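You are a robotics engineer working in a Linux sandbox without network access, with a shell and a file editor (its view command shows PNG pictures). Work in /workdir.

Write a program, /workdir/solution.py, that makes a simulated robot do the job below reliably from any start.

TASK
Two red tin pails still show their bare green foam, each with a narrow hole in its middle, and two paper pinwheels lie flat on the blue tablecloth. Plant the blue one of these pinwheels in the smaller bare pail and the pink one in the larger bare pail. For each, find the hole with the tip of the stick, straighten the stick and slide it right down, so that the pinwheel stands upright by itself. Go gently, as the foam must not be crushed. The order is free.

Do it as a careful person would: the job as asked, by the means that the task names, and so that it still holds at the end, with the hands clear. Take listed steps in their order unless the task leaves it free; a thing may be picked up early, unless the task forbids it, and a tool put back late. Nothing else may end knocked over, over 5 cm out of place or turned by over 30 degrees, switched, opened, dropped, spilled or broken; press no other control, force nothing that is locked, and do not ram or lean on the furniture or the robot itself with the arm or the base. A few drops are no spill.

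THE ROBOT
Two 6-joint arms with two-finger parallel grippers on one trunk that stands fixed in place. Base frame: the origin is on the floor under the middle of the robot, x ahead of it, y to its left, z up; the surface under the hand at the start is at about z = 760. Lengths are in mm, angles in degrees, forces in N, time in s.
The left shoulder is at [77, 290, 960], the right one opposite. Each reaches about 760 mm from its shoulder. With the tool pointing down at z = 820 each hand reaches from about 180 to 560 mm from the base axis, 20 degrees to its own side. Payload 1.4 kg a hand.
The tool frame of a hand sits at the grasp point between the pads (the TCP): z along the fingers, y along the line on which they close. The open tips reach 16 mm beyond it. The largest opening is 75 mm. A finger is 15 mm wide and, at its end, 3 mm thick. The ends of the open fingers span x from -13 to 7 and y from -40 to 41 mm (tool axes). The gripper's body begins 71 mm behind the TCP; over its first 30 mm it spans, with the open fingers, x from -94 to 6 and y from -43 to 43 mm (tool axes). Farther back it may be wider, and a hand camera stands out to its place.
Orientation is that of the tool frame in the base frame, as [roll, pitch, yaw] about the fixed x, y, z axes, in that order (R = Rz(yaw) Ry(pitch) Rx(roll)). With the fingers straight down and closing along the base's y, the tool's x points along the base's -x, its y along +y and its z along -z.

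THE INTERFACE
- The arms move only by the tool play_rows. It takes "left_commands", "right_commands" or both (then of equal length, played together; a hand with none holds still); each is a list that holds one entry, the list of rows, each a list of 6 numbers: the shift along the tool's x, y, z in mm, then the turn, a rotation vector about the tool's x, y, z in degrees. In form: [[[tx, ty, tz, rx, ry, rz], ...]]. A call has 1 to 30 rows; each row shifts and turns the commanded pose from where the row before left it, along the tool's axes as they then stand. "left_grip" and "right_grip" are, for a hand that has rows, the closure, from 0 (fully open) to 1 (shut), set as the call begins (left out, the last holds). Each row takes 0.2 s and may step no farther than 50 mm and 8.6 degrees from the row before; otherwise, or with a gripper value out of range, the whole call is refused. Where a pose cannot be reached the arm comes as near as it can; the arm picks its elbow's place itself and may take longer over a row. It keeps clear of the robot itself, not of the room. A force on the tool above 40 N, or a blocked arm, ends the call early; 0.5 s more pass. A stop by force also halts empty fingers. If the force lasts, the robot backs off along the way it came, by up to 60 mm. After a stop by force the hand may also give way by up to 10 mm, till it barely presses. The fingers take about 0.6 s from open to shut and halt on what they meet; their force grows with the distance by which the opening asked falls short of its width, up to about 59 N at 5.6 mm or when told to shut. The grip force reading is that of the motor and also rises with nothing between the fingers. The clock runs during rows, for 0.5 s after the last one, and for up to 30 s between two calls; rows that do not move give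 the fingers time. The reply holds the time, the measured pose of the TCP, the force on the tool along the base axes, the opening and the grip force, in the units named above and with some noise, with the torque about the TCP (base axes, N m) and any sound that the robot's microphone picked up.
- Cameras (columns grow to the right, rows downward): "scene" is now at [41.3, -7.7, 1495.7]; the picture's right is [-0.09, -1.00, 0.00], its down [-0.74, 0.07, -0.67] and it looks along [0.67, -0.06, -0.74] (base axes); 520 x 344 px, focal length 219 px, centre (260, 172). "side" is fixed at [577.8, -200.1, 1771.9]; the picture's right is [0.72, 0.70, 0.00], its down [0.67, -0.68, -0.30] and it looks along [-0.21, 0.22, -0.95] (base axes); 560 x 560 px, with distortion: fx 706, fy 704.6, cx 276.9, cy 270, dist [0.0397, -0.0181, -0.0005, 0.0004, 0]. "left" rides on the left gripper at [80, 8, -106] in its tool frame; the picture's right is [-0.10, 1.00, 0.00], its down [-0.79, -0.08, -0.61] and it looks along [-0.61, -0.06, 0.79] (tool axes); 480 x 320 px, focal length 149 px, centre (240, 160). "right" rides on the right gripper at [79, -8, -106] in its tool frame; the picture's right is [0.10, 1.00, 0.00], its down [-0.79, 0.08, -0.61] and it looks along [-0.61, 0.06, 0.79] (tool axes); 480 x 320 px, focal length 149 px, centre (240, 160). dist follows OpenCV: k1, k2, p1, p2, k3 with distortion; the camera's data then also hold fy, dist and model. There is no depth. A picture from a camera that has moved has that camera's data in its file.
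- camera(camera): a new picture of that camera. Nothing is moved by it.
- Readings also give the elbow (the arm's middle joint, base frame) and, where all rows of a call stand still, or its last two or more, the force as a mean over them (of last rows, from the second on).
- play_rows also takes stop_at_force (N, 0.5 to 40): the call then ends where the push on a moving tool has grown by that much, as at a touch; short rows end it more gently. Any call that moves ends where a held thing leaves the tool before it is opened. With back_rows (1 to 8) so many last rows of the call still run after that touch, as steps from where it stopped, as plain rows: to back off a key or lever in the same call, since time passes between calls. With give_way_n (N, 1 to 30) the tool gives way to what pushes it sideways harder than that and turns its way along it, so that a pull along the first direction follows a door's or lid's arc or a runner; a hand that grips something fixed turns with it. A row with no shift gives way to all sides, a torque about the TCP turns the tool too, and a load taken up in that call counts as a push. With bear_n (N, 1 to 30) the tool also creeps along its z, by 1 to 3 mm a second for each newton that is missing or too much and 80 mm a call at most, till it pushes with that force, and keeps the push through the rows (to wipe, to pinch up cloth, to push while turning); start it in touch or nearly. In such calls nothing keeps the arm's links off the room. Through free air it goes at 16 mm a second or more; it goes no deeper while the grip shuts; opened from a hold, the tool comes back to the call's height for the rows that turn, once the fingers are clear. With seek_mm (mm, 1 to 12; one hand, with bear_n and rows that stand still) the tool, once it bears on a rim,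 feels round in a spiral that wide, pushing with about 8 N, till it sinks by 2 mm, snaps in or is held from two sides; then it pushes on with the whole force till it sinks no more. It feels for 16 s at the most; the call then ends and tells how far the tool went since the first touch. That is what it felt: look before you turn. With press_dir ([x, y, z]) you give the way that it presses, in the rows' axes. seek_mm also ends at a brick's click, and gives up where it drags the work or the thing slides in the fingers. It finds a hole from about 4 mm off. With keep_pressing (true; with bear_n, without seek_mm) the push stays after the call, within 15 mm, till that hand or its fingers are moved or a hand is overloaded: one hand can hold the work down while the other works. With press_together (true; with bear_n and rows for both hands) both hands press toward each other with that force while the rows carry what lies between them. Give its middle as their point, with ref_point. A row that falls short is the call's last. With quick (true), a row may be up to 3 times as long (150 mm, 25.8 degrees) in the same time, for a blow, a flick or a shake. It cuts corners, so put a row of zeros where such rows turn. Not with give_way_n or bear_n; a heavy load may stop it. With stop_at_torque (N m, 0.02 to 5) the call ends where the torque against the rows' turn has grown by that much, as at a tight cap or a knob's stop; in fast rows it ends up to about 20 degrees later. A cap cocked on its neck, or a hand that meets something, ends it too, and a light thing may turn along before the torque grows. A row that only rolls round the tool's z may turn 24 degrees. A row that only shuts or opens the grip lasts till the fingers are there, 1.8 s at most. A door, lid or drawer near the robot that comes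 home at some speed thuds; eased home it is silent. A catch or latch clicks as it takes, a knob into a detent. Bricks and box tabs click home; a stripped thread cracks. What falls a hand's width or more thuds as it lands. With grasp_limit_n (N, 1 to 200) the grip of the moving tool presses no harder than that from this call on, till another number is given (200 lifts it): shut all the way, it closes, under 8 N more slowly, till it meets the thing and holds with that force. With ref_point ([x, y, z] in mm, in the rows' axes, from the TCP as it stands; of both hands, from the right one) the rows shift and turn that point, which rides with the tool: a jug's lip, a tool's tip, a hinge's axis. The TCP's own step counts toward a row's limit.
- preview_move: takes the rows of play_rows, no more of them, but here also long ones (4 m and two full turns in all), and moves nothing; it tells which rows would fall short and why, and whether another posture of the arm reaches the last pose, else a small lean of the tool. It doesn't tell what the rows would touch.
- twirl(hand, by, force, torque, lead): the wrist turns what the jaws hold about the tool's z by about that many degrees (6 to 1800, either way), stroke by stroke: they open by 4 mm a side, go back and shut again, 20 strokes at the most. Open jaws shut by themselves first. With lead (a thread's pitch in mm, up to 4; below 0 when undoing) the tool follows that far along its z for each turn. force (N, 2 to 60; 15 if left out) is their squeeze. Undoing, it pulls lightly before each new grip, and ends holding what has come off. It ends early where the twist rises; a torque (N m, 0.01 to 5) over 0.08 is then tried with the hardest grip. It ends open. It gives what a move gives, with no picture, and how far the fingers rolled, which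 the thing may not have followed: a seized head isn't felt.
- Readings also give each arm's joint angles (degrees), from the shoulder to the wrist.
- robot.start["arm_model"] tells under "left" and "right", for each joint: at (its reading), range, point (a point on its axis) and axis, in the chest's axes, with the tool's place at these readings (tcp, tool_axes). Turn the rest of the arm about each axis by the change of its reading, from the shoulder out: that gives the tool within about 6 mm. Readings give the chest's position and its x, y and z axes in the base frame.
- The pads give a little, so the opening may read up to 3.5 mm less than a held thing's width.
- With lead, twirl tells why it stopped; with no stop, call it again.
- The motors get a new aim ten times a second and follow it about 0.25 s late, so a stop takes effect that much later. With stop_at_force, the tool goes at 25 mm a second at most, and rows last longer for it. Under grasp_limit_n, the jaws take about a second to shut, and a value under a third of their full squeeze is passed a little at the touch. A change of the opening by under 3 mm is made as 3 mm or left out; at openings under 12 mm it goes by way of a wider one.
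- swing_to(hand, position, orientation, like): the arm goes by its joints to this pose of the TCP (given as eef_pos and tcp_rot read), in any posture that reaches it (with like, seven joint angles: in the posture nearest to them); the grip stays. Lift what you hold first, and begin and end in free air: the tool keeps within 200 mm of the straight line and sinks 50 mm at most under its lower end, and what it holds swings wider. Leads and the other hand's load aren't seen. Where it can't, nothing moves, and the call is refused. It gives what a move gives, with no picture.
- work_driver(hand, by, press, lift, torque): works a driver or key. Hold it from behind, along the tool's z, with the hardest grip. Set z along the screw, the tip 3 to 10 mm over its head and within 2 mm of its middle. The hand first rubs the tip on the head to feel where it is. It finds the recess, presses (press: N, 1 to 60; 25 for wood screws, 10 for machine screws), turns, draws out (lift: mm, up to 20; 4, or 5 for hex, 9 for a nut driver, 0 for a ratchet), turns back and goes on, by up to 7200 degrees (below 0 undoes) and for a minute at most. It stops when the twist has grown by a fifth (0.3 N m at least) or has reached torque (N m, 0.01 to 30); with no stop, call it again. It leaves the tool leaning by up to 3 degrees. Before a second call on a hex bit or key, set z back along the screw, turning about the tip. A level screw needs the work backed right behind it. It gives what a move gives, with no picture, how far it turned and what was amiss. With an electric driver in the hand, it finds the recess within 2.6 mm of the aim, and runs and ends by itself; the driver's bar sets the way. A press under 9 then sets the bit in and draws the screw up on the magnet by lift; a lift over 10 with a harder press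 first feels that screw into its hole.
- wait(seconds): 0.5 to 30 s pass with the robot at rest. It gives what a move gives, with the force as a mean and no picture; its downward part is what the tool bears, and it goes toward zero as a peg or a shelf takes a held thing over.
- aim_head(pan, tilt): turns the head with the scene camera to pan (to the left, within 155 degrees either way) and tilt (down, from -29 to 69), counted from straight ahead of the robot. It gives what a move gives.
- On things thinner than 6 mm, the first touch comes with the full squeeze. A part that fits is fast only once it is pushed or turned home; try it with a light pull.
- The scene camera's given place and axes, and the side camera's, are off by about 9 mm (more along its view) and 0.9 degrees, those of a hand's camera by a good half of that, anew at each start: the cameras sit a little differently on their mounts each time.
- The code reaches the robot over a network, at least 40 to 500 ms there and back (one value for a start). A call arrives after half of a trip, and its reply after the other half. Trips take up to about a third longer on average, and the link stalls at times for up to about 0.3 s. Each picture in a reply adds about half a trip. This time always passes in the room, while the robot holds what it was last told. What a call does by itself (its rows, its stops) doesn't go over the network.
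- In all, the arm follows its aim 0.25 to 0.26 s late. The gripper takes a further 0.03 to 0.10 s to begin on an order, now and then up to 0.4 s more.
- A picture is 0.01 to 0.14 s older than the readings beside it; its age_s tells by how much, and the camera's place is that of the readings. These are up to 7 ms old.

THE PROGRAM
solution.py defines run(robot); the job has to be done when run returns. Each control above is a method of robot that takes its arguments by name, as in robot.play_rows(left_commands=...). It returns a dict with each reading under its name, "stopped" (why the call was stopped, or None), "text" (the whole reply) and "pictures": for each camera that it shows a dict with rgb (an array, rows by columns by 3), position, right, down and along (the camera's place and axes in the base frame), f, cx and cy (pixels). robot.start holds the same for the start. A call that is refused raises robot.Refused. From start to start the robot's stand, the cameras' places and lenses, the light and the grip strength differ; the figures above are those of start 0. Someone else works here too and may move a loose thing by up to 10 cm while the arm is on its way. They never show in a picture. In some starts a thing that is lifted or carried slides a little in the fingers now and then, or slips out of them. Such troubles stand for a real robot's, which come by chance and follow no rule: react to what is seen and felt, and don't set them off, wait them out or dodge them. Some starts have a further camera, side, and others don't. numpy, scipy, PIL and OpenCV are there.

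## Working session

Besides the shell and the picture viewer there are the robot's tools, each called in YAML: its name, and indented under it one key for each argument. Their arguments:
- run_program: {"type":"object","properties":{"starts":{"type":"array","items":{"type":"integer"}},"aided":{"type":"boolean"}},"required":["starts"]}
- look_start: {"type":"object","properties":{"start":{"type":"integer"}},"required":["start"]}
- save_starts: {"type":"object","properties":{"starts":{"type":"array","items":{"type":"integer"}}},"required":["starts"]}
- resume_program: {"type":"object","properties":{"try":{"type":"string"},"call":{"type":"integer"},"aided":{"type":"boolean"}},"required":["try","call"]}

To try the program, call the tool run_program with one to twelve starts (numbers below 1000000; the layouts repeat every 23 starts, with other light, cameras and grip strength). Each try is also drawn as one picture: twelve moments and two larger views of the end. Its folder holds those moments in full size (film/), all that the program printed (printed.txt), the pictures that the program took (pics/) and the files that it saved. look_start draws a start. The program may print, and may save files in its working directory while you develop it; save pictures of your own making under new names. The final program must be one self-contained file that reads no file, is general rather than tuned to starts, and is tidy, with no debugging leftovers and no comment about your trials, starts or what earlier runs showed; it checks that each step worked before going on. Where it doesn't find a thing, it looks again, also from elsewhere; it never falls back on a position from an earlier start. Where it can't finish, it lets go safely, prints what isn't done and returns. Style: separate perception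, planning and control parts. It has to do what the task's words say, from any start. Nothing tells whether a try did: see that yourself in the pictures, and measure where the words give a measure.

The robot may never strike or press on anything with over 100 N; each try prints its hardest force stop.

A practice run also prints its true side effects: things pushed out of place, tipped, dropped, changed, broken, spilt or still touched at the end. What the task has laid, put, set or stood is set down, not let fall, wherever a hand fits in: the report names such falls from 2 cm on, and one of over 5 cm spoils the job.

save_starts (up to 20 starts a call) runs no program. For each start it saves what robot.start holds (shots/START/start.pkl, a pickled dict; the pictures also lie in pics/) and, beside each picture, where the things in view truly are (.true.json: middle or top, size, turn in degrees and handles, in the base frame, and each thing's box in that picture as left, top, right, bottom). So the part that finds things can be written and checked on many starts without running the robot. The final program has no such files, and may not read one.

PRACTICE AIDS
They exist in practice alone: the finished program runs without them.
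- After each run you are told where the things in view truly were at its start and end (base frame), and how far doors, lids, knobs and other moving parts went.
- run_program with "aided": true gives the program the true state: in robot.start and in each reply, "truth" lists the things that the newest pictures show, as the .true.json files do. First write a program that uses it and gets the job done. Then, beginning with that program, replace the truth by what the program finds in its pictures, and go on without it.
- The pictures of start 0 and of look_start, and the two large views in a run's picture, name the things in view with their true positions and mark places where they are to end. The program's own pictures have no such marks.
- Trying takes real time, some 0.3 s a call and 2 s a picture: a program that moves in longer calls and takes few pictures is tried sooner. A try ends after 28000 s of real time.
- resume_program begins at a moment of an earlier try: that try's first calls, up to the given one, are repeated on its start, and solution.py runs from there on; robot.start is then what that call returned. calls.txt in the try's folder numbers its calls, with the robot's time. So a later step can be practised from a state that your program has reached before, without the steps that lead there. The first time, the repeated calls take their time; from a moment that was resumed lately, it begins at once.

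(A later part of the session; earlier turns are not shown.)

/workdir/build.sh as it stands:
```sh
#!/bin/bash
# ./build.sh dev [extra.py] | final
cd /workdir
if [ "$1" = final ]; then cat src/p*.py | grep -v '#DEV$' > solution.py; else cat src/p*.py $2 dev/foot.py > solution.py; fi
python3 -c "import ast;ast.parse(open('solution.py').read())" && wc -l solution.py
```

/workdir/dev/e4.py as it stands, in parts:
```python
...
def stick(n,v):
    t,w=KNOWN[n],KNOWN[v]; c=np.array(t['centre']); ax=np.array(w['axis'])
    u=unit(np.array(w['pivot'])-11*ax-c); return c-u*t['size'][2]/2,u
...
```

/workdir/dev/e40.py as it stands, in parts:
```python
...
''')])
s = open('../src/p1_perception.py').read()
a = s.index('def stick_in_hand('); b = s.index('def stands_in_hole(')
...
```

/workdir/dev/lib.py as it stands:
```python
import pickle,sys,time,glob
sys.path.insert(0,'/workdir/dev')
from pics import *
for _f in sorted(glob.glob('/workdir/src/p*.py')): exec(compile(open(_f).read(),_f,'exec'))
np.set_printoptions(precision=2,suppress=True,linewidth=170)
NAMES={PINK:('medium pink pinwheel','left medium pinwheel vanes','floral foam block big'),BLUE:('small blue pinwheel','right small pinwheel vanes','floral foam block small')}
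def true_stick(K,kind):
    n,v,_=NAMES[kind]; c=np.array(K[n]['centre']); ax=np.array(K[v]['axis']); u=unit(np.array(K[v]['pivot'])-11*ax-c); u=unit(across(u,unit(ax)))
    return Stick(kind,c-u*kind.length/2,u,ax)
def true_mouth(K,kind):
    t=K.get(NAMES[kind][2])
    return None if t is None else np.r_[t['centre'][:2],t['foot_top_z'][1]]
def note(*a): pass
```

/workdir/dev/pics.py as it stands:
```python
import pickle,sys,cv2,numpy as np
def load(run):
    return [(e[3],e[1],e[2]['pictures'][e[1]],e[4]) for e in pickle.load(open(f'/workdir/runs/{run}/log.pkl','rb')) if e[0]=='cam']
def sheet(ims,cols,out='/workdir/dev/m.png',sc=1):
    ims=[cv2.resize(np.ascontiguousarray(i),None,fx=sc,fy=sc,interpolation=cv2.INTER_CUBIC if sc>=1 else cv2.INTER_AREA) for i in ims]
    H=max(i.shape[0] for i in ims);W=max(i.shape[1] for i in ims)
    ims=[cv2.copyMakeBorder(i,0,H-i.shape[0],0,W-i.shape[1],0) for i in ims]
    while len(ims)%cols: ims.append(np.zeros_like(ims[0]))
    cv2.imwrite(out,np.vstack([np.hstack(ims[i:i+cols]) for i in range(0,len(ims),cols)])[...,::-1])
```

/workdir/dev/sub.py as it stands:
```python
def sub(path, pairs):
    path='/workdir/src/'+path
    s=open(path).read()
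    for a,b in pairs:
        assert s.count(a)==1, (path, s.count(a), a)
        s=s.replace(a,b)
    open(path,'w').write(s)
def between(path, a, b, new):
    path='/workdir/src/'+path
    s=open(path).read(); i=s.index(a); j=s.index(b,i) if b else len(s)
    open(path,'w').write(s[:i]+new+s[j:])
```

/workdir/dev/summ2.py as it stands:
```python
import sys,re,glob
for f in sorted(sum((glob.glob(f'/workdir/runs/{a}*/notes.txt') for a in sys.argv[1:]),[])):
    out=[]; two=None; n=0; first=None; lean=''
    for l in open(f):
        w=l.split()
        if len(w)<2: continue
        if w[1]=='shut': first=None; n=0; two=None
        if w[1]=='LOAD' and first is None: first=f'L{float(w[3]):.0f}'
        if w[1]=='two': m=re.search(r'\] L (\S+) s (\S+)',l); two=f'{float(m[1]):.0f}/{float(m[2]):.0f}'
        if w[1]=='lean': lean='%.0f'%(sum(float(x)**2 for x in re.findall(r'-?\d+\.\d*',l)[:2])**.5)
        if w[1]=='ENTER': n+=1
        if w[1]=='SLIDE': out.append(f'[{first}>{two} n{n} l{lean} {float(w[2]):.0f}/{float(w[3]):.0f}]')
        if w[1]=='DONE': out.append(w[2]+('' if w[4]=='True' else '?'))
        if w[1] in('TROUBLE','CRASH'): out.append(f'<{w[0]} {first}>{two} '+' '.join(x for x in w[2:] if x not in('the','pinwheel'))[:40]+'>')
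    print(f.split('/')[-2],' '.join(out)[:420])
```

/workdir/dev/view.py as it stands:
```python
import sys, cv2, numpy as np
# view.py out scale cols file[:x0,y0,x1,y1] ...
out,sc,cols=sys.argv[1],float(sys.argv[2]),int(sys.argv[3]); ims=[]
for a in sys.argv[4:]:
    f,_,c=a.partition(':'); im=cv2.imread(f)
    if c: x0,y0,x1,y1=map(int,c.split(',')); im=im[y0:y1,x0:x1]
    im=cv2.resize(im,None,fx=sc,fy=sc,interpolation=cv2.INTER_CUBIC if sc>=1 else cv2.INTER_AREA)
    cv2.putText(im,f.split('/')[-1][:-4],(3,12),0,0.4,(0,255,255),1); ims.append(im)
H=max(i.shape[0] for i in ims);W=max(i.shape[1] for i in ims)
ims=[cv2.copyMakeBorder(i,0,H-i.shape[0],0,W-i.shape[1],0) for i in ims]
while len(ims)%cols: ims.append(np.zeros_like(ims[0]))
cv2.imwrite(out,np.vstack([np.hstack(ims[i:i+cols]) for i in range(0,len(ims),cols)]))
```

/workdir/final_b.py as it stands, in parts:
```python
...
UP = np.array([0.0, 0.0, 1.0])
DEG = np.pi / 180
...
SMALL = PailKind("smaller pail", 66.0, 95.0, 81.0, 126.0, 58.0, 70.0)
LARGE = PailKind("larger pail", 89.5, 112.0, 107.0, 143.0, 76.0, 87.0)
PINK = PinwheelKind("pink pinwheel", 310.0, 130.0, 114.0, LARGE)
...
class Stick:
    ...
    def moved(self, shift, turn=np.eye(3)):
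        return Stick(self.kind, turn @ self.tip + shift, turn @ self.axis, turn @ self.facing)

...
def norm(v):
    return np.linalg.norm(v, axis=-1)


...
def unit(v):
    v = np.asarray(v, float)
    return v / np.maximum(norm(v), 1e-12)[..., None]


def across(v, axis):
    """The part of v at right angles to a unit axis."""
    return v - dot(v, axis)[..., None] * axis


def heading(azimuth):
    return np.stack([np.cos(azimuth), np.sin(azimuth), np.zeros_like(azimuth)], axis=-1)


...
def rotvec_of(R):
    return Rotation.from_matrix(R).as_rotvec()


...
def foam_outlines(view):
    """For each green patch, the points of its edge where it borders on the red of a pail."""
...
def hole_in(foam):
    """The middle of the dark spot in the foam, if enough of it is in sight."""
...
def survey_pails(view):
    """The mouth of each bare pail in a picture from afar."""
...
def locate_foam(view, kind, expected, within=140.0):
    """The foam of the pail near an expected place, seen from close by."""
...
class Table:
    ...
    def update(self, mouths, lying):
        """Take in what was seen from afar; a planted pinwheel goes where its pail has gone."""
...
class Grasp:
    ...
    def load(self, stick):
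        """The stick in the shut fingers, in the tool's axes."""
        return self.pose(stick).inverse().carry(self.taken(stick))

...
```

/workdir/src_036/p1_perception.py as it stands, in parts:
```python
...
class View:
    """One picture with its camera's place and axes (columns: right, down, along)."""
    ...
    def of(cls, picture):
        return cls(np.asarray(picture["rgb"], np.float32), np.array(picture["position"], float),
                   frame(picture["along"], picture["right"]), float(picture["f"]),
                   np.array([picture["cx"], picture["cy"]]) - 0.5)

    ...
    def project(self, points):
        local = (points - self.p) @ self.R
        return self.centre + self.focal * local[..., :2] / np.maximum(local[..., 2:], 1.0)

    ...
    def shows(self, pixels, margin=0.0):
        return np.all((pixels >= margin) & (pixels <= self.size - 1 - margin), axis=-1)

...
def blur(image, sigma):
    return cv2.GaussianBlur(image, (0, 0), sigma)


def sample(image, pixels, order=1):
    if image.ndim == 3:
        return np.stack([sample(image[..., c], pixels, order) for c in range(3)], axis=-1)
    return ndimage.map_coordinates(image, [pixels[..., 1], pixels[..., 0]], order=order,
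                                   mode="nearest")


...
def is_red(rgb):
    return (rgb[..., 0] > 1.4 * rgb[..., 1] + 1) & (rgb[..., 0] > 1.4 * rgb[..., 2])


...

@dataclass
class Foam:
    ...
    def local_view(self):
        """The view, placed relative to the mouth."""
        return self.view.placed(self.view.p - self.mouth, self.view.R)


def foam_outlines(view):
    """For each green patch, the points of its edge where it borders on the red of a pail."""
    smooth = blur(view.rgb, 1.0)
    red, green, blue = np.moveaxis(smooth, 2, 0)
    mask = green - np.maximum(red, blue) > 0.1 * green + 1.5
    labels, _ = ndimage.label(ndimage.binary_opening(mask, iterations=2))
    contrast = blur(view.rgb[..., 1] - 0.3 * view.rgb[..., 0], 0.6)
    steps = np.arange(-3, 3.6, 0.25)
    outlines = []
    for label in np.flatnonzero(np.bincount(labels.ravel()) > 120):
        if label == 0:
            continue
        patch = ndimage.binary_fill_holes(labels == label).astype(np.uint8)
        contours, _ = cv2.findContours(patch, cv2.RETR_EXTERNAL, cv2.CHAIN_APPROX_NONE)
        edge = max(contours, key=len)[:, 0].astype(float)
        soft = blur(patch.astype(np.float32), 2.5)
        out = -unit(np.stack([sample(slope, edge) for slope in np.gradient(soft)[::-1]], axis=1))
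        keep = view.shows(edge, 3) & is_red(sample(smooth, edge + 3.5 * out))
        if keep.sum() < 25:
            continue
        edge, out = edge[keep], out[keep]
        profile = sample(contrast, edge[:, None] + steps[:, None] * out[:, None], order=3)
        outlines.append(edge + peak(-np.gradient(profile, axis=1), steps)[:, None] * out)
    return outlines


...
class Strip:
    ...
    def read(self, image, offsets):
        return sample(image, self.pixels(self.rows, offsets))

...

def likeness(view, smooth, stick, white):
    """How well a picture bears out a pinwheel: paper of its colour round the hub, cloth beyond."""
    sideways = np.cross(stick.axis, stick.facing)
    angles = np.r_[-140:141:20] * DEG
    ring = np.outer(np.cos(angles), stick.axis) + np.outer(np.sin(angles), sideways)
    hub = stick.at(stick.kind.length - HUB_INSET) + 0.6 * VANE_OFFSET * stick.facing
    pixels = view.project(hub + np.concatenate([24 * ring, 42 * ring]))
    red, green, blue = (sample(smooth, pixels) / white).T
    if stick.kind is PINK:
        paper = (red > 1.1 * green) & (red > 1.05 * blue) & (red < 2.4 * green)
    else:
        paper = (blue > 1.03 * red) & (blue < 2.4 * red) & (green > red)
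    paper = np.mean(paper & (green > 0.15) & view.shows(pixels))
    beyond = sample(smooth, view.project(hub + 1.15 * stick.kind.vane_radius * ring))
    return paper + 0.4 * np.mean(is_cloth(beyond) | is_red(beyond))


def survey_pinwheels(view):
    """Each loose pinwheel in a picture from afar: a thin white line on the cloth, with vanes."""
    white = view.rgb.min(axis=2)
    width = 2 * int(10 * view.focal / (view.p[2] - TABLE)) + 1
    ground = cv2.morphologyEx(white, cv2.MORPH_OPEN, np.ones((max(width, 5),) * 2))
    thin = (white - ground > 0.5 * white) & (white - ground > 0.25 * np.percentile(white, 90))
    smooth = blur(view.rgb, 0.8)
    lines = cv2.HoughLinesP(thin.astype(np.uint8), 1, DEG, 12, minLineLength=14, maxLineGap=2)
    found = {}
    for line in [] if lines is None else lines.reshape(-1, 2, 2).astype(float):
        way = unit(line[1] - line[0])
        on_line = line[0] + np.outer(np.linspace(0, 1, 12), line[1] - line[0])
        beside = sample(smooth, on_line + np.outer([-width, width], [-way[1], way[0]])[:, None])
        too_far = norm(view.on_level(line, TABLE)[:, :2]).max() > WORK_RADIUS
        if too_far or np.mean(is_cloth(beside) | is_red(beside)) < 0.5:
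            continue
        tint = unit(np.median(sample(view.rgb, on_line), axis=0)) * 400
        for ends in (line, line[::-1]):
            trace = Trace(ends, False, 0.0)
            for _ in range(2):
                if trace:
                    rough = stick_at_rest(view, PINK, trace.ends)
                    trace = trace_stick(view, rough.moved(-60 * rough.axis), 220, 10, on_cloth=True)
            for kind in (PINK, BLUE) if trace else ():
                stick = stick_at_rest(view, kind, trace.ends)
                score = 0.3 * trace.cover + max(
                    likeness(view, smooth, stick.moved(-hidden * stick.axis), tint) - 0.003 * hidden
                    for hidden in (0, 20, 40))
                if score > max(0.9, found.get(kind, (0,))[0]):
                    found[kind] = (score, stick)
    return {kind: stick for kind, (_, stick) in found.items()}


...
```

```bash
cd /workdir/dev; cat > e2.py <<'EOF'
from sub import sub
sub('../src/p1_perception.py', [
('''def likeness(view, smooth, stick, white):
''', '''def white_balanced(rgb):
    """Colours as shares of the white that the picture's palest things have."""
    low = rgb.min(axis=2)
    light = np.percentile(low, 90)
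    pale = rgb[low >= light]
    return rgb / (light * np.median(pale / pale.mean(axis=1, keepdims=True), axis=0))


def likeness(view, colours, stick):
'''),
('''    red, green, blue = (sample(smooth, pixels) / white).T
    if stick.kind is PINK:
        paper = (red > 1.1 * green) & (red > 1.05 * blue) & (red < 2.4 * green)
    else:
        paper = (blue > 1.03 * red) & (blue < 2.4 * red) & (green > red)
    paper = np.mean(paper & (green > 0.15) & view.shows(pixels))
    beyond = sample(smooth, view.project(hub + 1.15 * stick.kind.vane_radius * ring))
''', '''    red, green, blue = sample(colours, pixels).T
    if stick.kind is PINK:
        paper = (red > 1.14 * green) & (red < 2.4 * green) & (blue > 0.85 * green)
    else:
        paper = (red < 1.08 * green) & (blue > red) & (blue < 1.8 * red)
    paper = np.mean(paper & (green > 0.2) & view.shows(pixels))
    beyond = sample(colours, view.project(hub + 1.15 * stick.kind.vane_radius * ring))
'''),
('''    smooth = blur(view.rgb, 0.8)
    lines = cv2''', '''    smooth = blur(view.rgb, 0.8)
    colours = 255 * white_balanced(smooth)
    lines = cv2'''),
('''        tint = unit(np.median(sample(view.rgb, on_line), axis=0)) * 400
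''', ''),
('''likeness(view, smooth, stick.moved(-hidden * stick.axis), tint) - 0.003 * hidden''', '''likeness(view, colours, stick.moved(-hidden * stick.axis)) - 0.003 * hidden'''),
])
sub('../src/p1_perception.py', [
('''    """Colours as shares of the white that the picture's palest things have."""''', '''    """The picture without its colour cast, and with its palest things at a level of 200."""'''),
('''    return rgb / (light * np.median(pale / pale.mean(axis=1, keepdims=True), axis=0))''', '''    return 200 * rgb / (light * np.median(pale / pale.mean(axis=1, keepdims=True), axis=0))'''),
('''(green > 0.2) & view''', '''(green > 40) & view'''),
('''    smooth = blur(view.rgb, 0.8)
    colours = 255 * white_balanced(smooth)
''', '''    colours = white_balanced(blur(view.rgb, 0.8))
'''),
('''beside = sample(smooth, on_line''', '''beside = sample(colours, on_line'''),
])
EOF
python3 e2.py; cat > t46.py <<'EOF'
import os; os.environ['OMP_NUM_THREADS'] = os.environ['OPENBLAS_NUM_THREADS'] = '1'
from lib import *
import json, lib, hashlib
from multiprocessing import Pool
cv2.setNumThreads(1)
def pic(f):
    d = json.load(open(f[:-4] + '.json')); d['rgb'] = cv2.imread(f)[..., ::-1]; return View.of(d)
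num = lambda f: int(os.path.basename(f).split('_')[0])
calls = []; _like = likeness
def like(view, colours, stick):
    s = _like(view, colours, stick); calls.append((stick.kind.name[:4], s, stick.tip, stick.axis)); return s
lib.likeness = like
def job(f):
    calls.clear(); found = survey_pinwheels(pic(f))
    return f, {k.name[:4]: (s.tip, s.axis) for k, s in found.items()}, list(calls)
if __name__ == '__main__':
    fs, seen = [], set()
    for f in sorted(glob.glob('../runs/*/pics/*_scene.png'), reverse=True):
        key = (f.split('/')[2].split('start')[1], num(f) // 12)
        if num(f) and key not in seen: seen.add(key); fs.append(f)
    print(len(fs))
    with Pool(2) as p: out = p.map(job, fs, 4)
    pickle.dump(out, open('t46.pkl', 'wb'))
EOF
time python3 t46.py
```

```text
352
real	5m33.414s
user	10m19.447s
sys	0m20.151s
```

```bash
cd /workdir/dev; cat > t47.py <<'EOF'
import pickle, numpy as np, os
np.set_printoptions(precision=2, suppress=True, linewidth=170)
out = pickle.load(open('t46.pkl', 'rb')); num = lambda f: int(os.path.basename(f).split('_')[0])
good = {'pink': [], 'blue': []}; bad = {'pink': [], 'blue': []}
for f, found, calls in out:
    s = int(f.split('/')[2].split('start')[1]); off = {0: 0, 3: 0, 6: 0, 9: 0, 1: 100, 4: 100, 7: 100, 10: 100}.get(s % 23, 50)
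    T = {'pink': (np.array([456 + off, 100]), np.array([-.14, .99])), 'blue': (np.array([370 + off, -98]), np.array([.09, -1]))}
    near = lambda k, tip, ax, r: np.linalg.norm(tip[:2] - T[k][0]) < r and ax[:2] @ T[k][1] > 0.8
    for k in T:
        if k in found and not near(k, *found[k], 50 if num(f) < 9 else 110): print('odd', f[8:], k, found[k][0], found[k][1])
        if k not in found and num(f) < 9: print('missing', f[8:], k)
        g = [c[1] for c in calls if c[0] == k and near(k, c[2], c[3], 130)]; b = [(c[1], f[8:], c[2][:2], c[3][:2]) for c in calls if c[0] == k and np.linalg.norm(c[2][:2] + 280 * c[3][:2] - T[k][0] - 280 * T[k][1]) > 130]
        if g and num(f) < 9: good[k].append(max(g))
        if b: bad[k].append(max(b, key=lambda x: x[0]))
for k in good:
    print(k, 'true', np.percentile(good[k], [0, 5, 50, 100]), 'false', np.percentile([b[0] for b in bad[k]], [50, 95, 100]))
    for b in sorted(bad[k], key=lambda x: -x[0])[:4]: print('   ', round(b[0], 2), *b[1:])
EOF
python3 t47.py
```

```text
odd 039_start5066/pics/128_scene.png pink [654.36 133.55 764.  ] [0.96 0.2  0.18]
odd 039_start5064/pics/141_scene.png pink [729.44 108.44 764.  ] [0.97 0.17 0.18]
odd 039_start5061/pics/185_scene.png pink [723.78  86.42 764.  ] [0.98 0.13 0.18]
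odd 038_start4210/pics/123_scene.png pink [719.79 109.22 764.  ] [0.97 0.16 0.18]
odd 038_start4207/pics/203_scene.png pink [ 938.05 -180.22  764.  ] [-0.29  0.94  0.18]
odd 038_start4207/pics/143_scene.png pink [659.19 128.92 764.  ] [0.97 0.18 0.18]
odd 038_start4206/pics/180_scene.png blue [523.31 124.83 764.  ] [0.67 0.73 0.18]
odd 036_start3114/pics/779_scene.png blue [486.71 -89.87 764.  ] [-0.21 -0.96  0.18]
odd 036_start3105/pics/128_scene.png pink [ 885.07 -209.56  764.  ] [-0.11  0.98  0.18]
odd 034_start2008/pics/294_scene.png pink [452.88 169.58 764.  ] [0.06 0.98 0.18]
odd 034_start2008/pics/193_scene.png pink [452.86 169.62 764.  ] [0.06 0.98 0.18]
odd 033_start2008/pics/256_scene.png blue [ 705.29 -184.57  764.  ] [ 0.95 -0.26  0.18]
odd 032_start2008/pics/453_scene.png blue [ 719.3  -188.72  764.  ] [ 0.95 -0.26  0.18]
odd 032_start2008/pics/439_scene.png blue [ 705.57 -184.67  764.  ] [ 0.95 -0.26  0.18]
odd 032_start2008/pics/425_scene.png blue [ 715.87 -187.78  764.  ] [ 0.95 -0.26  0.18]
odd 032_start2008/pics/410_scene.png blue [ 717.21 -188.15  764.  ] [ 0.95 -0.26  0.18]
odd 032_start2008/pics/394_scene.png blue [ 705.35 -184.71  764.  ] [ 0.95 -0.26  0.18]
odd 032_start2008/pics/378_scene.png blue [ 716.82 -188.04  764.  ] [ 0.95 -0.26  0.18]
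odd 032_start2008/pics/347_scene.png blue [ 705.59 -184.85  764.  ] [ 0.95 -0.26  0.18]
odd 032_start2008/pics/332_scene.png blue [ 705.43 -184.78  764.  ] [ 0.95 -0.26  0.18]
odd 032_start2008/pics/315_scene.png blue [ 705.84 -184.88  764.  ] [ 0.95 -0.26  0.18]
odd 032_start2008/pics/300_scene.png blue [ 716.94 -188.01  764.  ] [ 0.95 -0.26  0.18]
odd 032_start2008/pics/285_scene.png blue [ 716.61 -187.96  764.  ] [ 0.95 -0.26  0.18]
odd 032_start2008/pics/267_scene.png blue [ 705.56 -184.72  764.  ] [ 0.95 -0.26  0.18]
odd 031_start3/pics/337_scene.png pink [611.16 460.09 764.  ] [ 0.05 -0.98  0.18]
odd 031_start3/pics/337_scene.png blue [683.79 138.11 764.  ] [-0.38  0.91  0.18]
odd 031_start3/pics/335_scene.png pink [600.79 431.21 764.  ] [ 0.06 -0.98  0.18]
odd 031_start3/pics/335_scene.png blue [686.21  66.06 764.  ] [-0.38  0.91  0.18]
odd 031_start3/pics/320_scene.png pink [610.62 462.59 764.  ] [ 0.04 -0.98  0.18]
odd 031_start3/pics/320_scene.png blue [683.79 139.47 764.  ] [-0.38  0.91  0.18]
odd 031_start3/pics/310_scene.png pink [585.7  464.57 764.  ] [ 0.05 -0.98  0.18]
odd 031_start3/pics/310_scene.png blue [666.39  96.   764.  ] [-0.35  0.92  0.18]
odd 031_start3/pics/299_scene.png pink [574.08 459.75 764.  ] [ 0.05 -0.98  0.18]
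odd 031_start3/pics/299_scene.png blue [649.8   92.34 764.  ] [-0.33  0.93  0.18]
odd 031_start3/pics/286_scene.png pink [610.99 460.6  764.  ] [ 0.05 -0.98  0.18]
odd 031_start3/pics/286_scene.png blue [683.81 138.06 764.  ] [-0.38  0.91  0.18]
odd 031_start3/pics/269_scene.png pink [610.98 459.83 764.  ] [ 0.05 -0.98  0.18]
odd 031_start3/pics/269_scene.png blue [684.27 138.85 764.  ] [-0.38  0.91  0.18]
odd 031_start3/pics/263_scene.png pink [600.66 463.49 764.  ] [ 0.05 -0.98  0.18]
odd 031_start3/pics/263_scene.png blue [680.72 114.96 764.  ] [-0.38  0.91  0.18]
odd 031_start3/pics/250_scene.png pink [600.68 431.99 764.  ] [ 0.06 -0.98  0.18]
odd 031_start3/pics/250_scene.png blue [688.05  54.89 764.  ] [-0.37  0.91  0.18]
odd 031_start3/pics/234_scene.png pink [611.26 459.76 764.  ] [ 0.05 -0.98  0.18]
odd 031_start3/pics/234_scene.png blue [681.32 151.38 764.  ] [-0.38  0.91  0.18]
odd 031_start3/pics/226_scene.png pink [595.07 452.63 764.  ] [ 0.06 -0.98  0.18]
odd 031_start3/pics/226_scene.png blue [682.24  77.82 764.  ] [-0.37  0.91  0.18]
odd 031_start3/pics/214_scene.png pink [600.53 431.7  764.  ] [ 0.06 -0.98  0.18]
odd 031_start3/pics/214_scene.png blue [688.    55.16 764.  ] [-0.37  0.91  0.18]
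odd 031_start3/pics/198_scene.png pink [611.34 459.52 764.  ] [ 0.05 -0.98  0.18]
odd 031_start3/pics/198_scene.png blue [683.8  138.49 764.  ] [-0.38  0.91  0.18]
odd 031_start3/pics/190_scene.png pink [595.73 451.65 764.  ] [ 0.06 -0.98  0.18]
odd 031_start3/pics/190_scene.png blue [681.67  78.82 764.  ] [-0.37  0.91  0.18]
odd 031_start3/pics/178_scene.png pink [600.01 431.56 764.  ] [ 0.07 -0.98  0.18]
odd 031_start3/pics/178_scene.png blue [688.39  54.27 764.  ] [-0.37  0.91  0.18]
odd 031_start3/pics/058_scene.png pink [611.12 460.35 764.  ] [ 0.05 -0.98  0.18]
odd 031_start2/pics/158_scene.png pink [379.   119.15 764.  ] [0.58 0.8  0.18]
odd 031_start2/pics/048_scene.png pink [378.98 119.14 764.  ] [0.58 0.8  0.18]
odd 031_start0/pics/155_scene.png blue [908.53  69.61 764.  ] [-0.21 -0.96  0.18]
odd 024_start21/pics/297_scene.png pink [681.91 108.93 764.  ] [0.97 0.18 0.18]
odd 024_start14/pics/635_scene.png pink [758.41 331.1  764.  ] [-0.7   0.69  0.18]
odd 024_start14/pics/495_scene.png blue [473.91 525.38 764.  ] [-0.04 -0.98  0.18]
odd 024_start13/pics/098_scene.png pink [587.12 201.3  764.  ] [-0.53  0.83  0.18]
odd 024_start12/pics/934_scene.png pink [335.24  68.97 764.  ] [0.31 0.93 0.18]
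odd 024_start12/pics/862_scene.png pink [376.53  80.83 764.  ] [0.21 0.96 0.18]
odd 024_start12/pics/862_scene.png blue [200.13 269.64 764.  ] [-0.06  0.98  0.18]
odd 023_start8/pics/238_scene.png blue [604.25 169.19 764.  ] [0.71 0.68 0.18]
odd 009_start5/pics/023_scene.png pink [451.84 469.52 764.  ] [0.95 0.24 0.18]
pink true [1.25 1.25 1.37 1.4 ] false [0.4  0.95 1.21]
    1.21 024_start14/pics/635_scene.png [758.41 331.1 ] [-0.7   0.69]
    1.01 038_start4210/pics/123_scene.png [700.36 106.03] [0.97 0.16]
    1.01 031_start3/pics/299_scene.png [574.14 459.8 ] [ 0.05 -0.98]
    1.0 036_start3105/pics/128_scene.png [ 889.66 -248.66] [-0.11  0.98]
blue true [1.23 1.3  1.4  1.4 ] false [0.57 1.05 1.19]
    1.19 034_start1012/pics/072_scene.png [751.66  45.14] [-0.2   0.96]
    1.16 036_start3108/pics/364_scene.png [503.34 142.8 ] [0.67 0.72]
    1.16 034_start9/pics/076_scene.png [508.32 154.19] [0.69 0.7 ]
    1.16 023_start6/pics/128_scene.png [522.5  161.68] [0.61 0.77]
```

```bash
cd /workdir/dev; cat > t48.py <<'EOF'
import pickle, numpy as np, os
np.set_printoptions(precision=2, suppress=True, linewidth=170)
out = pickle.load(open('t46.pkl', 'rb')); num = lambda f: int(os.path.basename(f).split('_')[0])
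swap = {'pink': [], 'blue': []}; lead = {'pink': [], 'blue': []}
for f, found, calls in out:
    s = int(f.split('/')[2].split('start')[1]); off = {0: 0, 3: 0, 6: 0, 9: 0, 1: 100, 4: 100, 7: 100, 10: 100}.get(s % 23, 50)
    T = {'pink': (np.array([456 + off, 100]), np.array([-.14, .99])), 'blue': (np.array([370 + off, -98]), np.array([.09, -1]))}
    at = lambda k, c: np.linalg.norm(c[2][:2] + 280 * c[3][:2] - T[k][0] - 280 * T[k][1]) < 130
    for k, o in (('pink', 'blue'), ('blue', 'pink')):
        w = [c[1] for c in calls if c[0] == k and at(o, c)]
        if w: swap[k].append(max(w))
        g = [c[1] for c in calls if c[0] == k and at(k, c)]; b = [c[1] for c in calls if c[0] == k and not at(k, c)]
        if g and b and max(g) > 0.9: lead[k].append((max(g) - max(b), max(g), f[8:]))
for k in swap:
    print(k, 'score on the other pinwheel', len(swap[k]), np.percentile(swap[k], [50, 95, 100]))
    for l in sorted(lead[k])[:6]: print('    lead', round(l[0], 2), round(l[1], 2), l[2])
EOF
python3 t48.py; cat > t49.py <<'EOF'
from lib import *
import json, lib
def pic(f):
    d = json.load(open(f[:-4] + '.json')); d['rgb'] = cv2.imread(f)[..., ::-1]; return View.of(d)
last = [0]; _t = trace_stick; _like = likeness; calls = []
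def tr(*a, **k):
    t = _t(*a, **k); last[0] = t.cover if t else 0; return t
def like(view, colours, stick):
    s = _like(view, colours, stick); calls.append((stick.kind.name[:4], round(s, 2), round(last[0], 2), stick.tip[:2].round(), stick.axis[:2])); return s
lib.trace_stick, lib.likeness = tr, like
for f in ('034_start1012/pics/072', '036_start3108/pics/364', '034_start9/pics/076', '023_start6/pics/128', '038_start4206/pics/180', '038_start4210/pics/123', '036_start3105/pics/128'):
    calls.clear(); survey_pinwheels(pic(f'../runs/{f}_scene.png')); print(f); done = []
    for c in sorted(calls, key=lambda c: -c[1] - 0.3 * c[2]):
        if c[1] > 0.9 and not any(d[0] == c[0] and norm(d[3] - c[3]) < 70 for d in done): done.append(c); print('   ', *c)
EOF
python3 t49.py
```

```text
pink score on the other pinwheel 249 [0.4 0.4 0.4]
    lead 0.35 1.35 024_start12/pics/294_scene.png
    lead 0.41 1.4 023_start4/pics/279_scene.png
    lead 0.41 1.37 024_start12/pics/490_scene.png
    lead 0.46 1.4 023_start4/pics/147_scene.png
    lead 0.48 1.22 024_start14/pics/093_scene.png
    lead 0.51 1.31 024_start12/pics/094_scene.png
blue score on the other pinwheel 214 [0.35 0.58 0.6 ]
    lead 0.18 1.37 034_start1012/pics/072_scene.png
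    lead 0.21 1.37 034_start9/pics/076_scene.png
    lead 0.24 1.4 023_start6/pics/128_scene.png
    lead 0.24 1.4 036_start3108/pics/364_scene.png
    lead 0.25 1.4 039_start5060/pics/006_scene.png
    lead 0.27 1.4 031_start5/pics/071_scene.png
034_start1012/pics/072
    blue 1.37 0.72 [360. -99.] [ 0.08 -0.98]
    pink 1.37 0.72 [449. 103.] [-0.17  0.97]
    blue 1.19 0.32 [752.  45.] [-0.2   0.96]
    pink 1.04 0.55 [175. 186.] [0.63 0.75]
036_start3108/pics/364
    blue 1.4 0.71 [ 373. -170.] [ 0.29 -0.94]
    blue 1.16 0.34 [503. 143.] [0.67 0.72]
034_start9/pics/076
    blue 1.37 0.7 [ 384. -103.] [ 0.1  -0.98]
    pink 1.3 0.74 [480. 124.] [-0.19  0.97]
    blue 1.16 0.32 [508. 154.] [0.69 0.7 ]
023_start6/pics/128
    blue 1.4 0.91 [365. -99.] [ 0.08 -0.98]
    blue 1.16 0.36 [523. 162.] [0.61 0.77]
038_start4206/pics/180
    pink 1.34 0.73 [514.  86.] [-0.17  0.97]
038_start4210/pics/123
    blue 1.4 0.98 [471. -96.] [ 0.1  -0.98]
    pink 1.01 0.69 [700. 106.] [0.97 0.16]
036_start3105/pics/128
    blue 1.4 0.71 [372. -89.] [ 0.08 -0.98]
    pink 1.0 0.62 [ 890. -249.] [-0.11  0.98]
```

```bash
cd /workdir; sed -i 's/if score > max(0.9, found/if score > max(1.1, found/' src/p1_perception.py; ./build.sh dev; sed -n '/^def white_balanced/,/^def stick_in_hand/p' src/p1_perception.py
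```

```text
1673 solution.py
def white_balanced(rgb):
    """The picture without its colour cast, and with its palest things at a level of 200."""
    low = rgb.min(axis=2)
    light = np.percentile(low, 90)
    pale = rgb[low >= light]
    return 200 * rgb / (light * np.median(pale / pale.mean(axis=1, keepdims=True), axis=0))


def likeness(view, colours, stick):
    """How well a picture bears out a pinwheel: paper of its colour round the hub, cloth beyond."""
    sideways = np.cross(stick.axis, stick.facing)
    angles = np.r_[-140:141:20] * DEG
    ring = np.outer(np.cos(angles), stick.axis) + np.outer(np.sin(angles), sideways)
    hub = stick.at(stick.kind.length - HUB_INSET) + 0.6 * VANE_OFFSET * stick.facing
    pixels = view.project(hub + np.concatenate([24 * ring, 42 * ring]))
    red, green, blue = sample(colours, pixels).T
    if stick.kind is PINK:
        paper = (red > 1.14 * green) & (red < 2.4 * green) & (blue > 0.85 * green)
    else:
        paper = (red < 1.08 * green) & (blue > red) & (blue < 1.8 * red)
    paper = np.mean(paper & (green > 40) & view.shows(pixels))
    beyond = sample(colours, view.project(hub + 1.15 * stick.kind.vane_radius * ring))
    return paper + 0.4 * np.mean(is_cloth(beyond) | is_red(beyond))


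def survey_pinwheels(view):
    """Each loose pinwheel in a picture from afar: a thin white line on the cloth, with vanes."""
    white = view.rgb.min(axis=2)
    width = 2 * int(10 * view.focal / (view.p[2] - TABLE)) + 1
    ground = cv2.morphologyEx(white, cv2.MORPH_OPEN, np.ones((max(width, 5),) * 2))
    thin = (white - ground > 0.5 * white) & (white - ground > 0.25 * np.percentile(white, 90))
    colours = white_balanced(blur(view.rgb, 0.8))
    lines = cv2.HoughLinesP(thin.astype(np.uint8), 1, DEG, 12, minLineLength=14, maxLineGap=2)
    found = {}
    for line in [] if lines is None else lines.reshape(-1, 2, 2).astype(float):
        way = unit(line[1] - line[0])
        on_line = line[0] + np.outer(np.linspace(0, 1, 12), line[1] - line[0])
        beside = sample(colours, on_line + np.outer([-width, width], [-way[1], way[0]])[:, None])
        too_far = norm(view.on_level(line, TABLE)[:, :2]).max() > WORK_RADIUS
        if too_far or np.mean(is_cloth(beside) | is_red(beside)) < 0.5:
            continue
        for ends in (line, line[::-1]):
            trace = Trace(ends, False, 0.0)
            for _ in range(2):
                if trace:
                    rough = stick_at_rest(view, PINK, trace.ends)
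                    trace = trace_stick(view, rough.moved(-60 * rough.axis), 220, 10, on_cloth=True)
            for kind in (PINK, BLUE) if trace else ():
                stick = stick_at_rest(view, kind, trace.ends)
                score = 0.3 * trace.cover + max(
                    likeness(view, colours, stick.moved(-hidden * stick.axis)) - 0.003 * hidden
                    for hidden in (0, 20, 40))
                if score > max(1.1, found.get(kind, (0,))[0]):
                    found[kind] = (score, stick)
    return {kind: stick for kind, (_, stick) in found.items()}


def stick_in_hand(view, expected):
```

run_program:
  starts: [5070,5093]
  aided: true

```text
start 5070: the program ran to its end; ended at 326 s after 218 calls; force stops 0; side effects: none; picture: runs/040_start5070/film.png
truly, at the start (base frame, mm): small blue pinwheel middle [482.0, -240.0, 793.0], turned 5.0 degrees; medium pink pinwheel middle [535.0, 251.0, 797.0], turned -172.0 degrees; right small pinwheel vanes middle [493.0, -372.0, 790.0], turned to 7.3 degrees (shut 0.0, open 360.0); floral foam block middle [630.0, 90.0, 818.0], turned -88.0 degrees; medium tin pail middle [630.0, 90.0, 831.0], turned -90.0 degrees
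truly, at the end (base frame, mm): small blue pinwheel middle [652.0, -175.0, 930.0], turned 98.0 degrees; medium pink pinwheel middle [632.0, 90.0, 940.0], turned 71.0 degrees
truly, parts that move: right small pinwheel vanes turns from 0 (shut) to 360 (open) degrees: 7.3 at the start, 5.9 to 11.2 on the way, 8 at the end; left medium pinwheel vanes turns from 0 (shut) to 360 (open) degrees: 9.2 at the start, 7.6 to 9.2 on the way, 7.8 at the end; left medium pail handle turns from 0 (shut) to 276 (open) degrees: -0 at the start, -0 to -0 on the way, -0 at the end; right small pail handle turns from 0 (shut) to 266 (open) degrees: -0 at the start, -0 to -0 on the way, -0 at the end

start 5093: the program ran to its end; ended at 458 s after 355 calls; force stops 0; side effects: none; picture: runs/040_start5093/film.png
truly, at the start (base frame, mm): small blue pinwheel middle [482.0, -240.0, 793.0], turned 5.0 degrees; medium pink pinwheel middle [535.0, 251.0, 797.0], turned -172.0 degrees; right small pinwheel vanes middle [493.0, -372.0, 790.0], turned to 7.3 degrees (shut 0.0, open 360.0); floral foam block middle [630.0, 90.0, 818.0], turned -88.0 degrees; medium tin pail middle [630.0, 90.0, 831.0], turned -90.0 degrees; left medium pinwheel vanes middle [515.0, 392.0, 793.0], turned to 9.2 degrees (shut 0.0, open 360.0); left medium pail handle middle [678.0, 90.0, 828.0], turned to -0.0 degrees (shut 0.0, open 276.0)
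truly, at the end (base frame, mm): small blue pinwheel middle [647.0, -175.0, 930.0], turned 103.0 degrees; small right foam hole top [645.0, -176.0, 785.0], turned -91.0 degrees; medium pink pinwheel middle [635.0, 87.0, 940.0], turned 86.0 degrees
truly, parts that move: right small pinwheel vanes turns from 0 (shut) to 360 (open) degrees: 7.3 at the start, 4.9 to 9.9 on the way, 8.1 at the end; left medium pinwheel vanes turns from 0 (shut) to 360 (open) degrees: 9.2 at the start, 0.5 to 10.1 on the way, 0.5 at the end; left medium pail handle turns from 0 (shut) to 276 (open) degrees: -0 at the start, -0 to -0 on the way, -0 at the end; right small pail handle turns from 0 (shut) to 266 (open) degrees: -0 at the start, -0 to -0 on the way, -0 at the end
```

```bash
cd /workdir; python3 dev/summ2.py 040; grep -h -E ' watch |TEXT|TROUBLE|foam ' runs/040_start*/notes.txt | cut -c1-260; awk '{print $1, $2, $4}' runs/039_start5093/calls.txt | sed -n 150,172p | tr '\n' ';'
```

```text
040_start5070 [L111>120/32 n1 l3 87/87] pink [L107>108/30 n1 l6 70/69] blue
040_start5093 [L114>108/29 n6 l5 87/87] pink [L108>113/30 n1 l6 70/70] blue
 37 foam [-7.45 9.62 0. ] -30.00 [13.69 4.39 99.15 17.66 76.01 -7.1 ]
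 40 foam [1.04 3.39 0. ] -30.00 [ 12.99 2.27 101.23 17.5 75.34 -7.67]
 44 watch 2.45 [19.98]
147 foam [18.08 22.8 0. ] 10.00 [ 9.94 0.63 108.19 11.07 89.84 -0.38]
150 foam [-31.46 -2.44 0. ] 20.00 [ 5.9 5.69 102.26 11.96 77.96 -7.52]
153 foam [10.88 6.64 0. ] 10.00 [ 13.89 -1.16 109.79 11.3 93.27 0.79]
157 watch 5.08 [19.4]
 32 foam [ 1.22 13.02 0. ] -30.00 [ 13.66 1.43 102.26 17.64 75.86 -7.34]
 35 foam [ 0.01 -0.12 0. ] -20.00 [ 19.46 -0.7 104.12 16.57 89.33 -0.21]
 39 watch 2.56 [13.63]
282 foam [13.66 16.75 0. ] 30.00 [ -3.76 3.96 103.2 17.51 61.15 -17.19]
285 foam [-1.2 3.3 0. ] 10.00 [ 13.88 1.26 107.52 11.29 93.31 2.08]
289 watch 2.60 [19.94]
150 230.2 play_rows;151 230.4 camera;152 230.7 camera;153 232.9 play_rows;154 239.7 play_rows;155 244.6 play_rows;156 244.8 camera;157 250.1 play_rows;158 256.9 play_rows;159 261.9 play_rows;160 263.1 aim_head;161 263.3 camera;162 266.1 play_rows;163 266.3 camera;164 266.7 camera;165 268.3 play_rows;166 268.6 camera;167 269.0 camera;168 271.1 play_rows;169 278.0 play_rows;170 282.5 play_rows;171 282.7 camera;172 284.2 play_rows;
```

```bash
cd /workdir/dev; cat > t50.py <<'EOF'
from lib import *
import json
def pic(f):
    d = json.load(open(f[:-4] + '.json')); d['rgb'] = cv2.imread(f)[..., ::-1]; return View.of(d)
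P = '../runs/039_start5093/pics/'
m = survey_pails(pic(P + '135_scene.png'))[SMALL]; print(m)
for n in ('174_right', '177_right', '180_right', '185_left'):
    v = pic(P + n + '.png'); f = locate_foam(v, SMALL, m)
    print(n, None if f is None else (f.mouth, round(f.misfit, 2), round(norm(rotvec_of(f.view.R @ v.R.T)) / DEG, 1), hole_in(f)), [len(o) for o in foam_outlines(v)])
    if f is not None and 'right' in n: m = m + across(f.mouth - m, UP)
EOF
python3 t50.py; cd ..; P=runs/039_start5093/pics; python3 dev/view.py m.png 1 3 $P/174_right.png $P/177_right.png $P/180_right.png
```

```text
[ 647.01 -186.76  855.28]
174_right (array([ 640.43, -198.03,  878.34]), np.float64(0.28), np.float64(1.0), None) [63, 45]
177_right (array([ 611.64, -242.38,  839.09]), np.float64(0.74), np.float64(11.5), array([231.1,  39. ])) [50, 52]
180_right (array([ 557.55, -286.68,  931.31]), np.float64(0.36), np.float64(2.6), array([230.11,  57.25])) [54]
185_left None [203]
```

View /workdir/m.png

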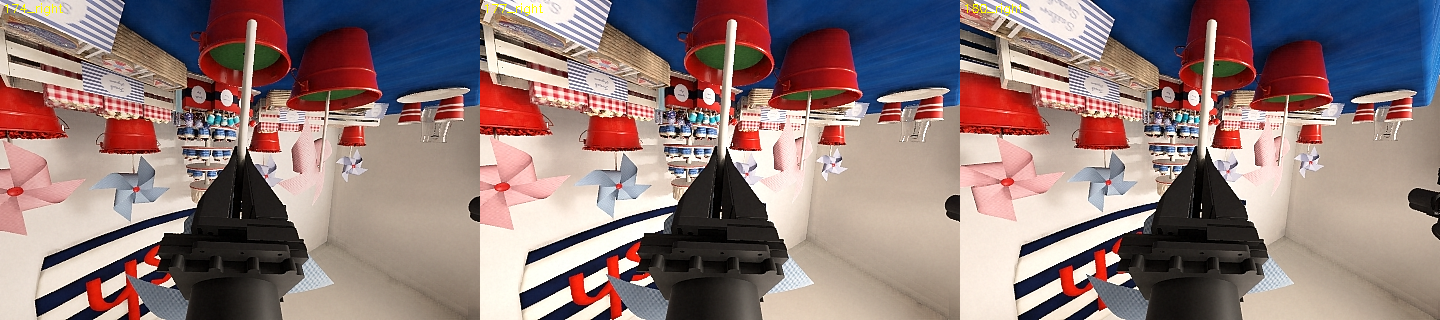

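```bash
cd /workdir/dev; cat > e3.py <<'EOF'
from sub import sub
sub('../src/p1_perception.py', [
('''    """For each green patch, the points of its edge where it borders on the red of a pail."""
''', '''    """For each green patch, the points of its edge where it borders on the red of a pail.

    Pieces that only a stick in front of them parts count as one patch.
    """
'''),
('''    mask = green - np.maximum(red, blue) > 0.1 * green + 1.5
    labels, _ = ndimage.label(ndimage.binary_opening(mask, iterations=2))
''', '''    mask = ndimage.binary_opening(green - np.maximum(red, blue) > 0.1 * green + 1.5, iterations=2)
    between = cv2.morphologyEx(mask.astype(np.uint8), cv2.MORPH_CLOSE, np.ones((21, 21))) > 0
    labels, _ = ndimage.label(mask | between & ~is_red(smooth))
'''),
('''np.bincount(labels.ravel()) > 120):
        if label == 0:
            continue
''', '''np.bincount(labels[mask]) > 120):
'''),
('''        keep = view.shows(edge, 3) & is_red(sample(smooth, edge + 3.5 * out))
''', '''        keep = view.shows(edge, 3) & is_red(sample(smooth, edge + 3.5 * out))
        keep &= sample(mask, edge, order=0)
''')])
EOF
python3 e3.py; python3 t50.py; cat > t51.py <<'EOF'
import os; os.environ['OMP_NUM_THREADS'] = os.environ['OPENBLAS_NUM_THREADS'] = '1'
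from lib import *
import json, lib
from multiprocessing import Pool
cv2.setNumThreads(1)
OLD = {}
for f in sorted(glob.glob('/workdir/src_036/p[01]*.py')): exec(open(f).read().replace('@dataclass', '@dataclass'), OLD.update(__name__='lib') or OLD)
def pic(f):
    d = json.load(open(f[:-4] + '.json')); d['rgb'] = cv2.imread(f)[..., ::-1]; return View.of(d)
num = lambda f: int(os.path.basename(f).split('_')[0])
def job(f):
    s = int(f.split('/')[2].split('start')[1]); off = {0: 0, 3: 0, 6: 0, 9: 0, 1: 100, 4: 100, 7: 100, 10: 100}.get(s % 23, 50)
    v = pic(f); M = {SMALL: np.array([550. + off, -175, 855]), LARGE: np.array([530. + off, 90, 872])}
    if 'scene' in f:
        return f, 'scene', *[[r[k] - M[k] if k in r else None for k in (SMALL, LARGE)] for r in ({dict(smaller=SMALL, larger=LARGE)[k.name.split()[0]]: m for k, m in OLD['survey_pails'](v).items()}, survey_pails(v))]
    own = v.R[2, 1] > 0.8
    if own: kind = LARGE if 'left' in f else SMALL
    else:
        kind = SMALL if 'left' in f else LARGE
        if norm(v.p - M[kind]) > 330 or not v.shows(v.project(M[kind])): return None
    r = [fn(v, kind, M[kind]) for fn in (OLD['locate_foam'], locate_foam)]
    return f, 'own' if own else 'watch', *[None if x is None else (x.mouth - M[kind], x.local_view().p, x.view.R, x.misfit) for x in r]
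if __name__ == '__main__':
    fs = [f for f in sorted(sum((glob.glob(f'../runs/{r}*/pics/*.png') for r in ('036', '038', '039')), [])) if num(f) and 'side' not in f]
    with Pool(2) as p: out = [o for o in p.map(job, fs, 8) if o]
    pickle.dump(out, open('t51.pkl', 'wb')); print(len(fs), len(out))
EOF
time python3 t51.py
```

```text
[ 647.01 -186.76  855.28]
174_right (array([ 653.91, -176.36,  857.54]), np.float64(0.72), np.float64(2.6), array([235.74,  40.46])) [109, 63]
177_right (array([ 654.14, -176.73,  858.25]), np.float64(0.48), np.float64(2.4), None) [104, 57]
180_right (array([ 578.04, -220.78,  855.34]), np.float64(0.62), np.float64(8.0), None) [70]
185_left (array([ 646.1 , -176.33,  873.83]), np.float64(0.27), np.float64(1.3), array([298.49,  52.6 ])) [196]
2005 1520
real	3m29.372s
user	6m28.861s
sys	0m8.713s
```

```bash
cd /workdir/dev; cat > t52.py <<'EOF'
import pickle, numpy as np
np.set_printoptions(precision=1, suppress=True, linewidth=170); N = np.linalg.norm
out = pickle.load(open('t51.pkl', 'rb'))
for what in ('own', 'watch'):
    rows = [o for o in out if o[1] == what]; both = [o for o in rows if o[2] and o[3]]
    print(what, len(rows), 'old none', sum(o[2] is None for o in rows), 'new none', sum(o[3] is None for o in rows))
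    for i, n in ((2, 'old'), (3, 'new')): print('  ', n, 'level error', np.percentile([N(o[i][0][:2]) for o in both], [50, 90, 99, 100]), 'over 45:', sum(N(o[i][0][:2]) > 45 for o in both))
    print('   change', np.percentile([N(o[2][1] - o[3][1]) for o in both], [50, 90, 99, 100]))
    k = 0
    for o in rows:
        if ((o[2] is None) != (o[3] is None) or o[3] and N(o[3][0][:2]) > 45) and k < 16: k += 1; print('     ', o[0][8:].replace('/pics', ''), o[2] and o[2][0], o[3] and o[3][0], o[3] and round(o[3][3], 2), o[3] and round(N(o[3][1])))
rows = [o for o in out if o[1] == 'scene']
for i, n in ((2, 'old'), (3, 'new')): print(n, 'scene', len(rows), 'none', [sum(o[i][k] is None for o in rows) for k in (0, 1)], np.percentile([N(m[:2]) for o in rows for m in o[i] if m is not None], [50, 90, 100]))
EOF
python3 t52.py
```

```text
own 872 old none 4 new none 2
   old level error [  6.9  17.5  44.  127.2] over 45: 9
   new level error [  6.1  11.6  23.5 111. ] over 45: 8
   change [  0.3  17.   58.3 116.9]
      036_start3108/218_right.png [  2.1   6.3 -14.2] [-47.6 -96.3  11.5] 0.68 244
      036_start3108/220_right.png [-70.2 -99.3  38.1] [-98.8 -50.5   9.9] 0.36 271
      036_start3108/221_right.png [-101.9  -52.2   14.9] [-98.4 -51.1   9.2] 0.42 272
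      036_start3108/323_right.png [-100.3  -47.4    7.5] [-52.8 -92.9  10.1] 0.45 278
      036_start3108/324_right.png [-83.4 -96.1  36.5] [-53.1 -92.8  11.7] 0.49 277
      038_start4207/245_right.png [-82.1 -55.3  21.8] [-78.5 -51.4  13.2] 0.32 293
      038_start4207/253_right.png [-73.  -48.9  16.8] [-72.1 -49.4  16.5] 0.32 296
      039_start5067/110_right.png [ 35.2   3.5 -43.7] [-48.1 -57.1 -18. ] 0.57 293
      039_start5093/179_right.png None [-64.7 -49.1  -3.8] 0.54 323
      039_start5093/180_right.png None [-72.  -45.8   0.3] 0.62 318
watch 547 old none 0 new none 0
   old level error [ 9.9 18.9 36.8 40.3] over 45: 0
   new level error [ 9.9 18.9 36.8 40.3] over 45: 0
   change [0.  0.2 1.2 4.3]
old scene 101 none [0, 0] [11.2 21.7 33.4]
new scene 101 none [0, 0] [11.2 21.7 33.4]
```

```bash
cd /workdir/dev; cat > t53.py <<'EOF'
from lib import *
import json
def pic(f):
    d = json.load(open(f[:-4] + '.json')); d['rgb'] = cv2.imread(f)[..., ::-1]; return View.of(d)
ims = []
for f, off in (('036_start3108/218', 0), ('036_start3108/220', 0), ('038_start4207/245', 50), ('039_start5067/110', 100), ('036_start3108/323', 0), ('038_start4207/253', 50)):
    v = pic('../runs/' + f.replace('/', '/pics/') + '_right.png'); m = np.array([550. + off, -175, 855]); foam = locate_foam(v, SMALL, m)
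    im = cv2.resize(v.rgb[:130, 150:350].astype(np.uint8), None, fx=3, fy=3, interpolation=cv2.INTER_CUBIC); P = lambda p: tuple(np.round((p - [150, 0]) * 3 + 1).astype(int))
    for o in foam_outlines(v):
        for p in o: cv2.circle(im, P(p), 1, (255, 255, 0), -1)
    for p in foam.view.project(foam.mouth + 66 * heading(np.r_[0:360:10] * DEG)): cv2.circle(im, P(p), 2, (0, 255, 255), -1)
    ims.append(im); print(f, v.p - m, foam.mouth - m, norm(rotvec_of(foam.view.R @ v.R.T)) / DEG)
sheet(ims, 3, '../m.png')
EOF
python3 t53.py
```

```text
036_start3108/218 [-207.8 -189.1  170.1] [-47.64 -96.26  11.55] 14.001564865456155
036_start3108/220 [-235.  -220.6  171.5] [-98.82 -50.5    9.94] 14.504547773545195
038_start4207/245 [-242.8 -233.2  173.3] [-78.55 -51.37  13.23] 9.522313902254664
039_start5067/110 [-248.1 -158.6  170.8] [-48.06 -57.05 -18.  ] 8.894999988745877
036_start3108/323 [-239.2 -221.6  171.5] [-52.77 -92.87  10.1 ] 10.793640676095805
038_start4207/253 [-242.3 -233.8  173.9] [-72.1  -49.39  16.5 ] 8.363529778883947
```

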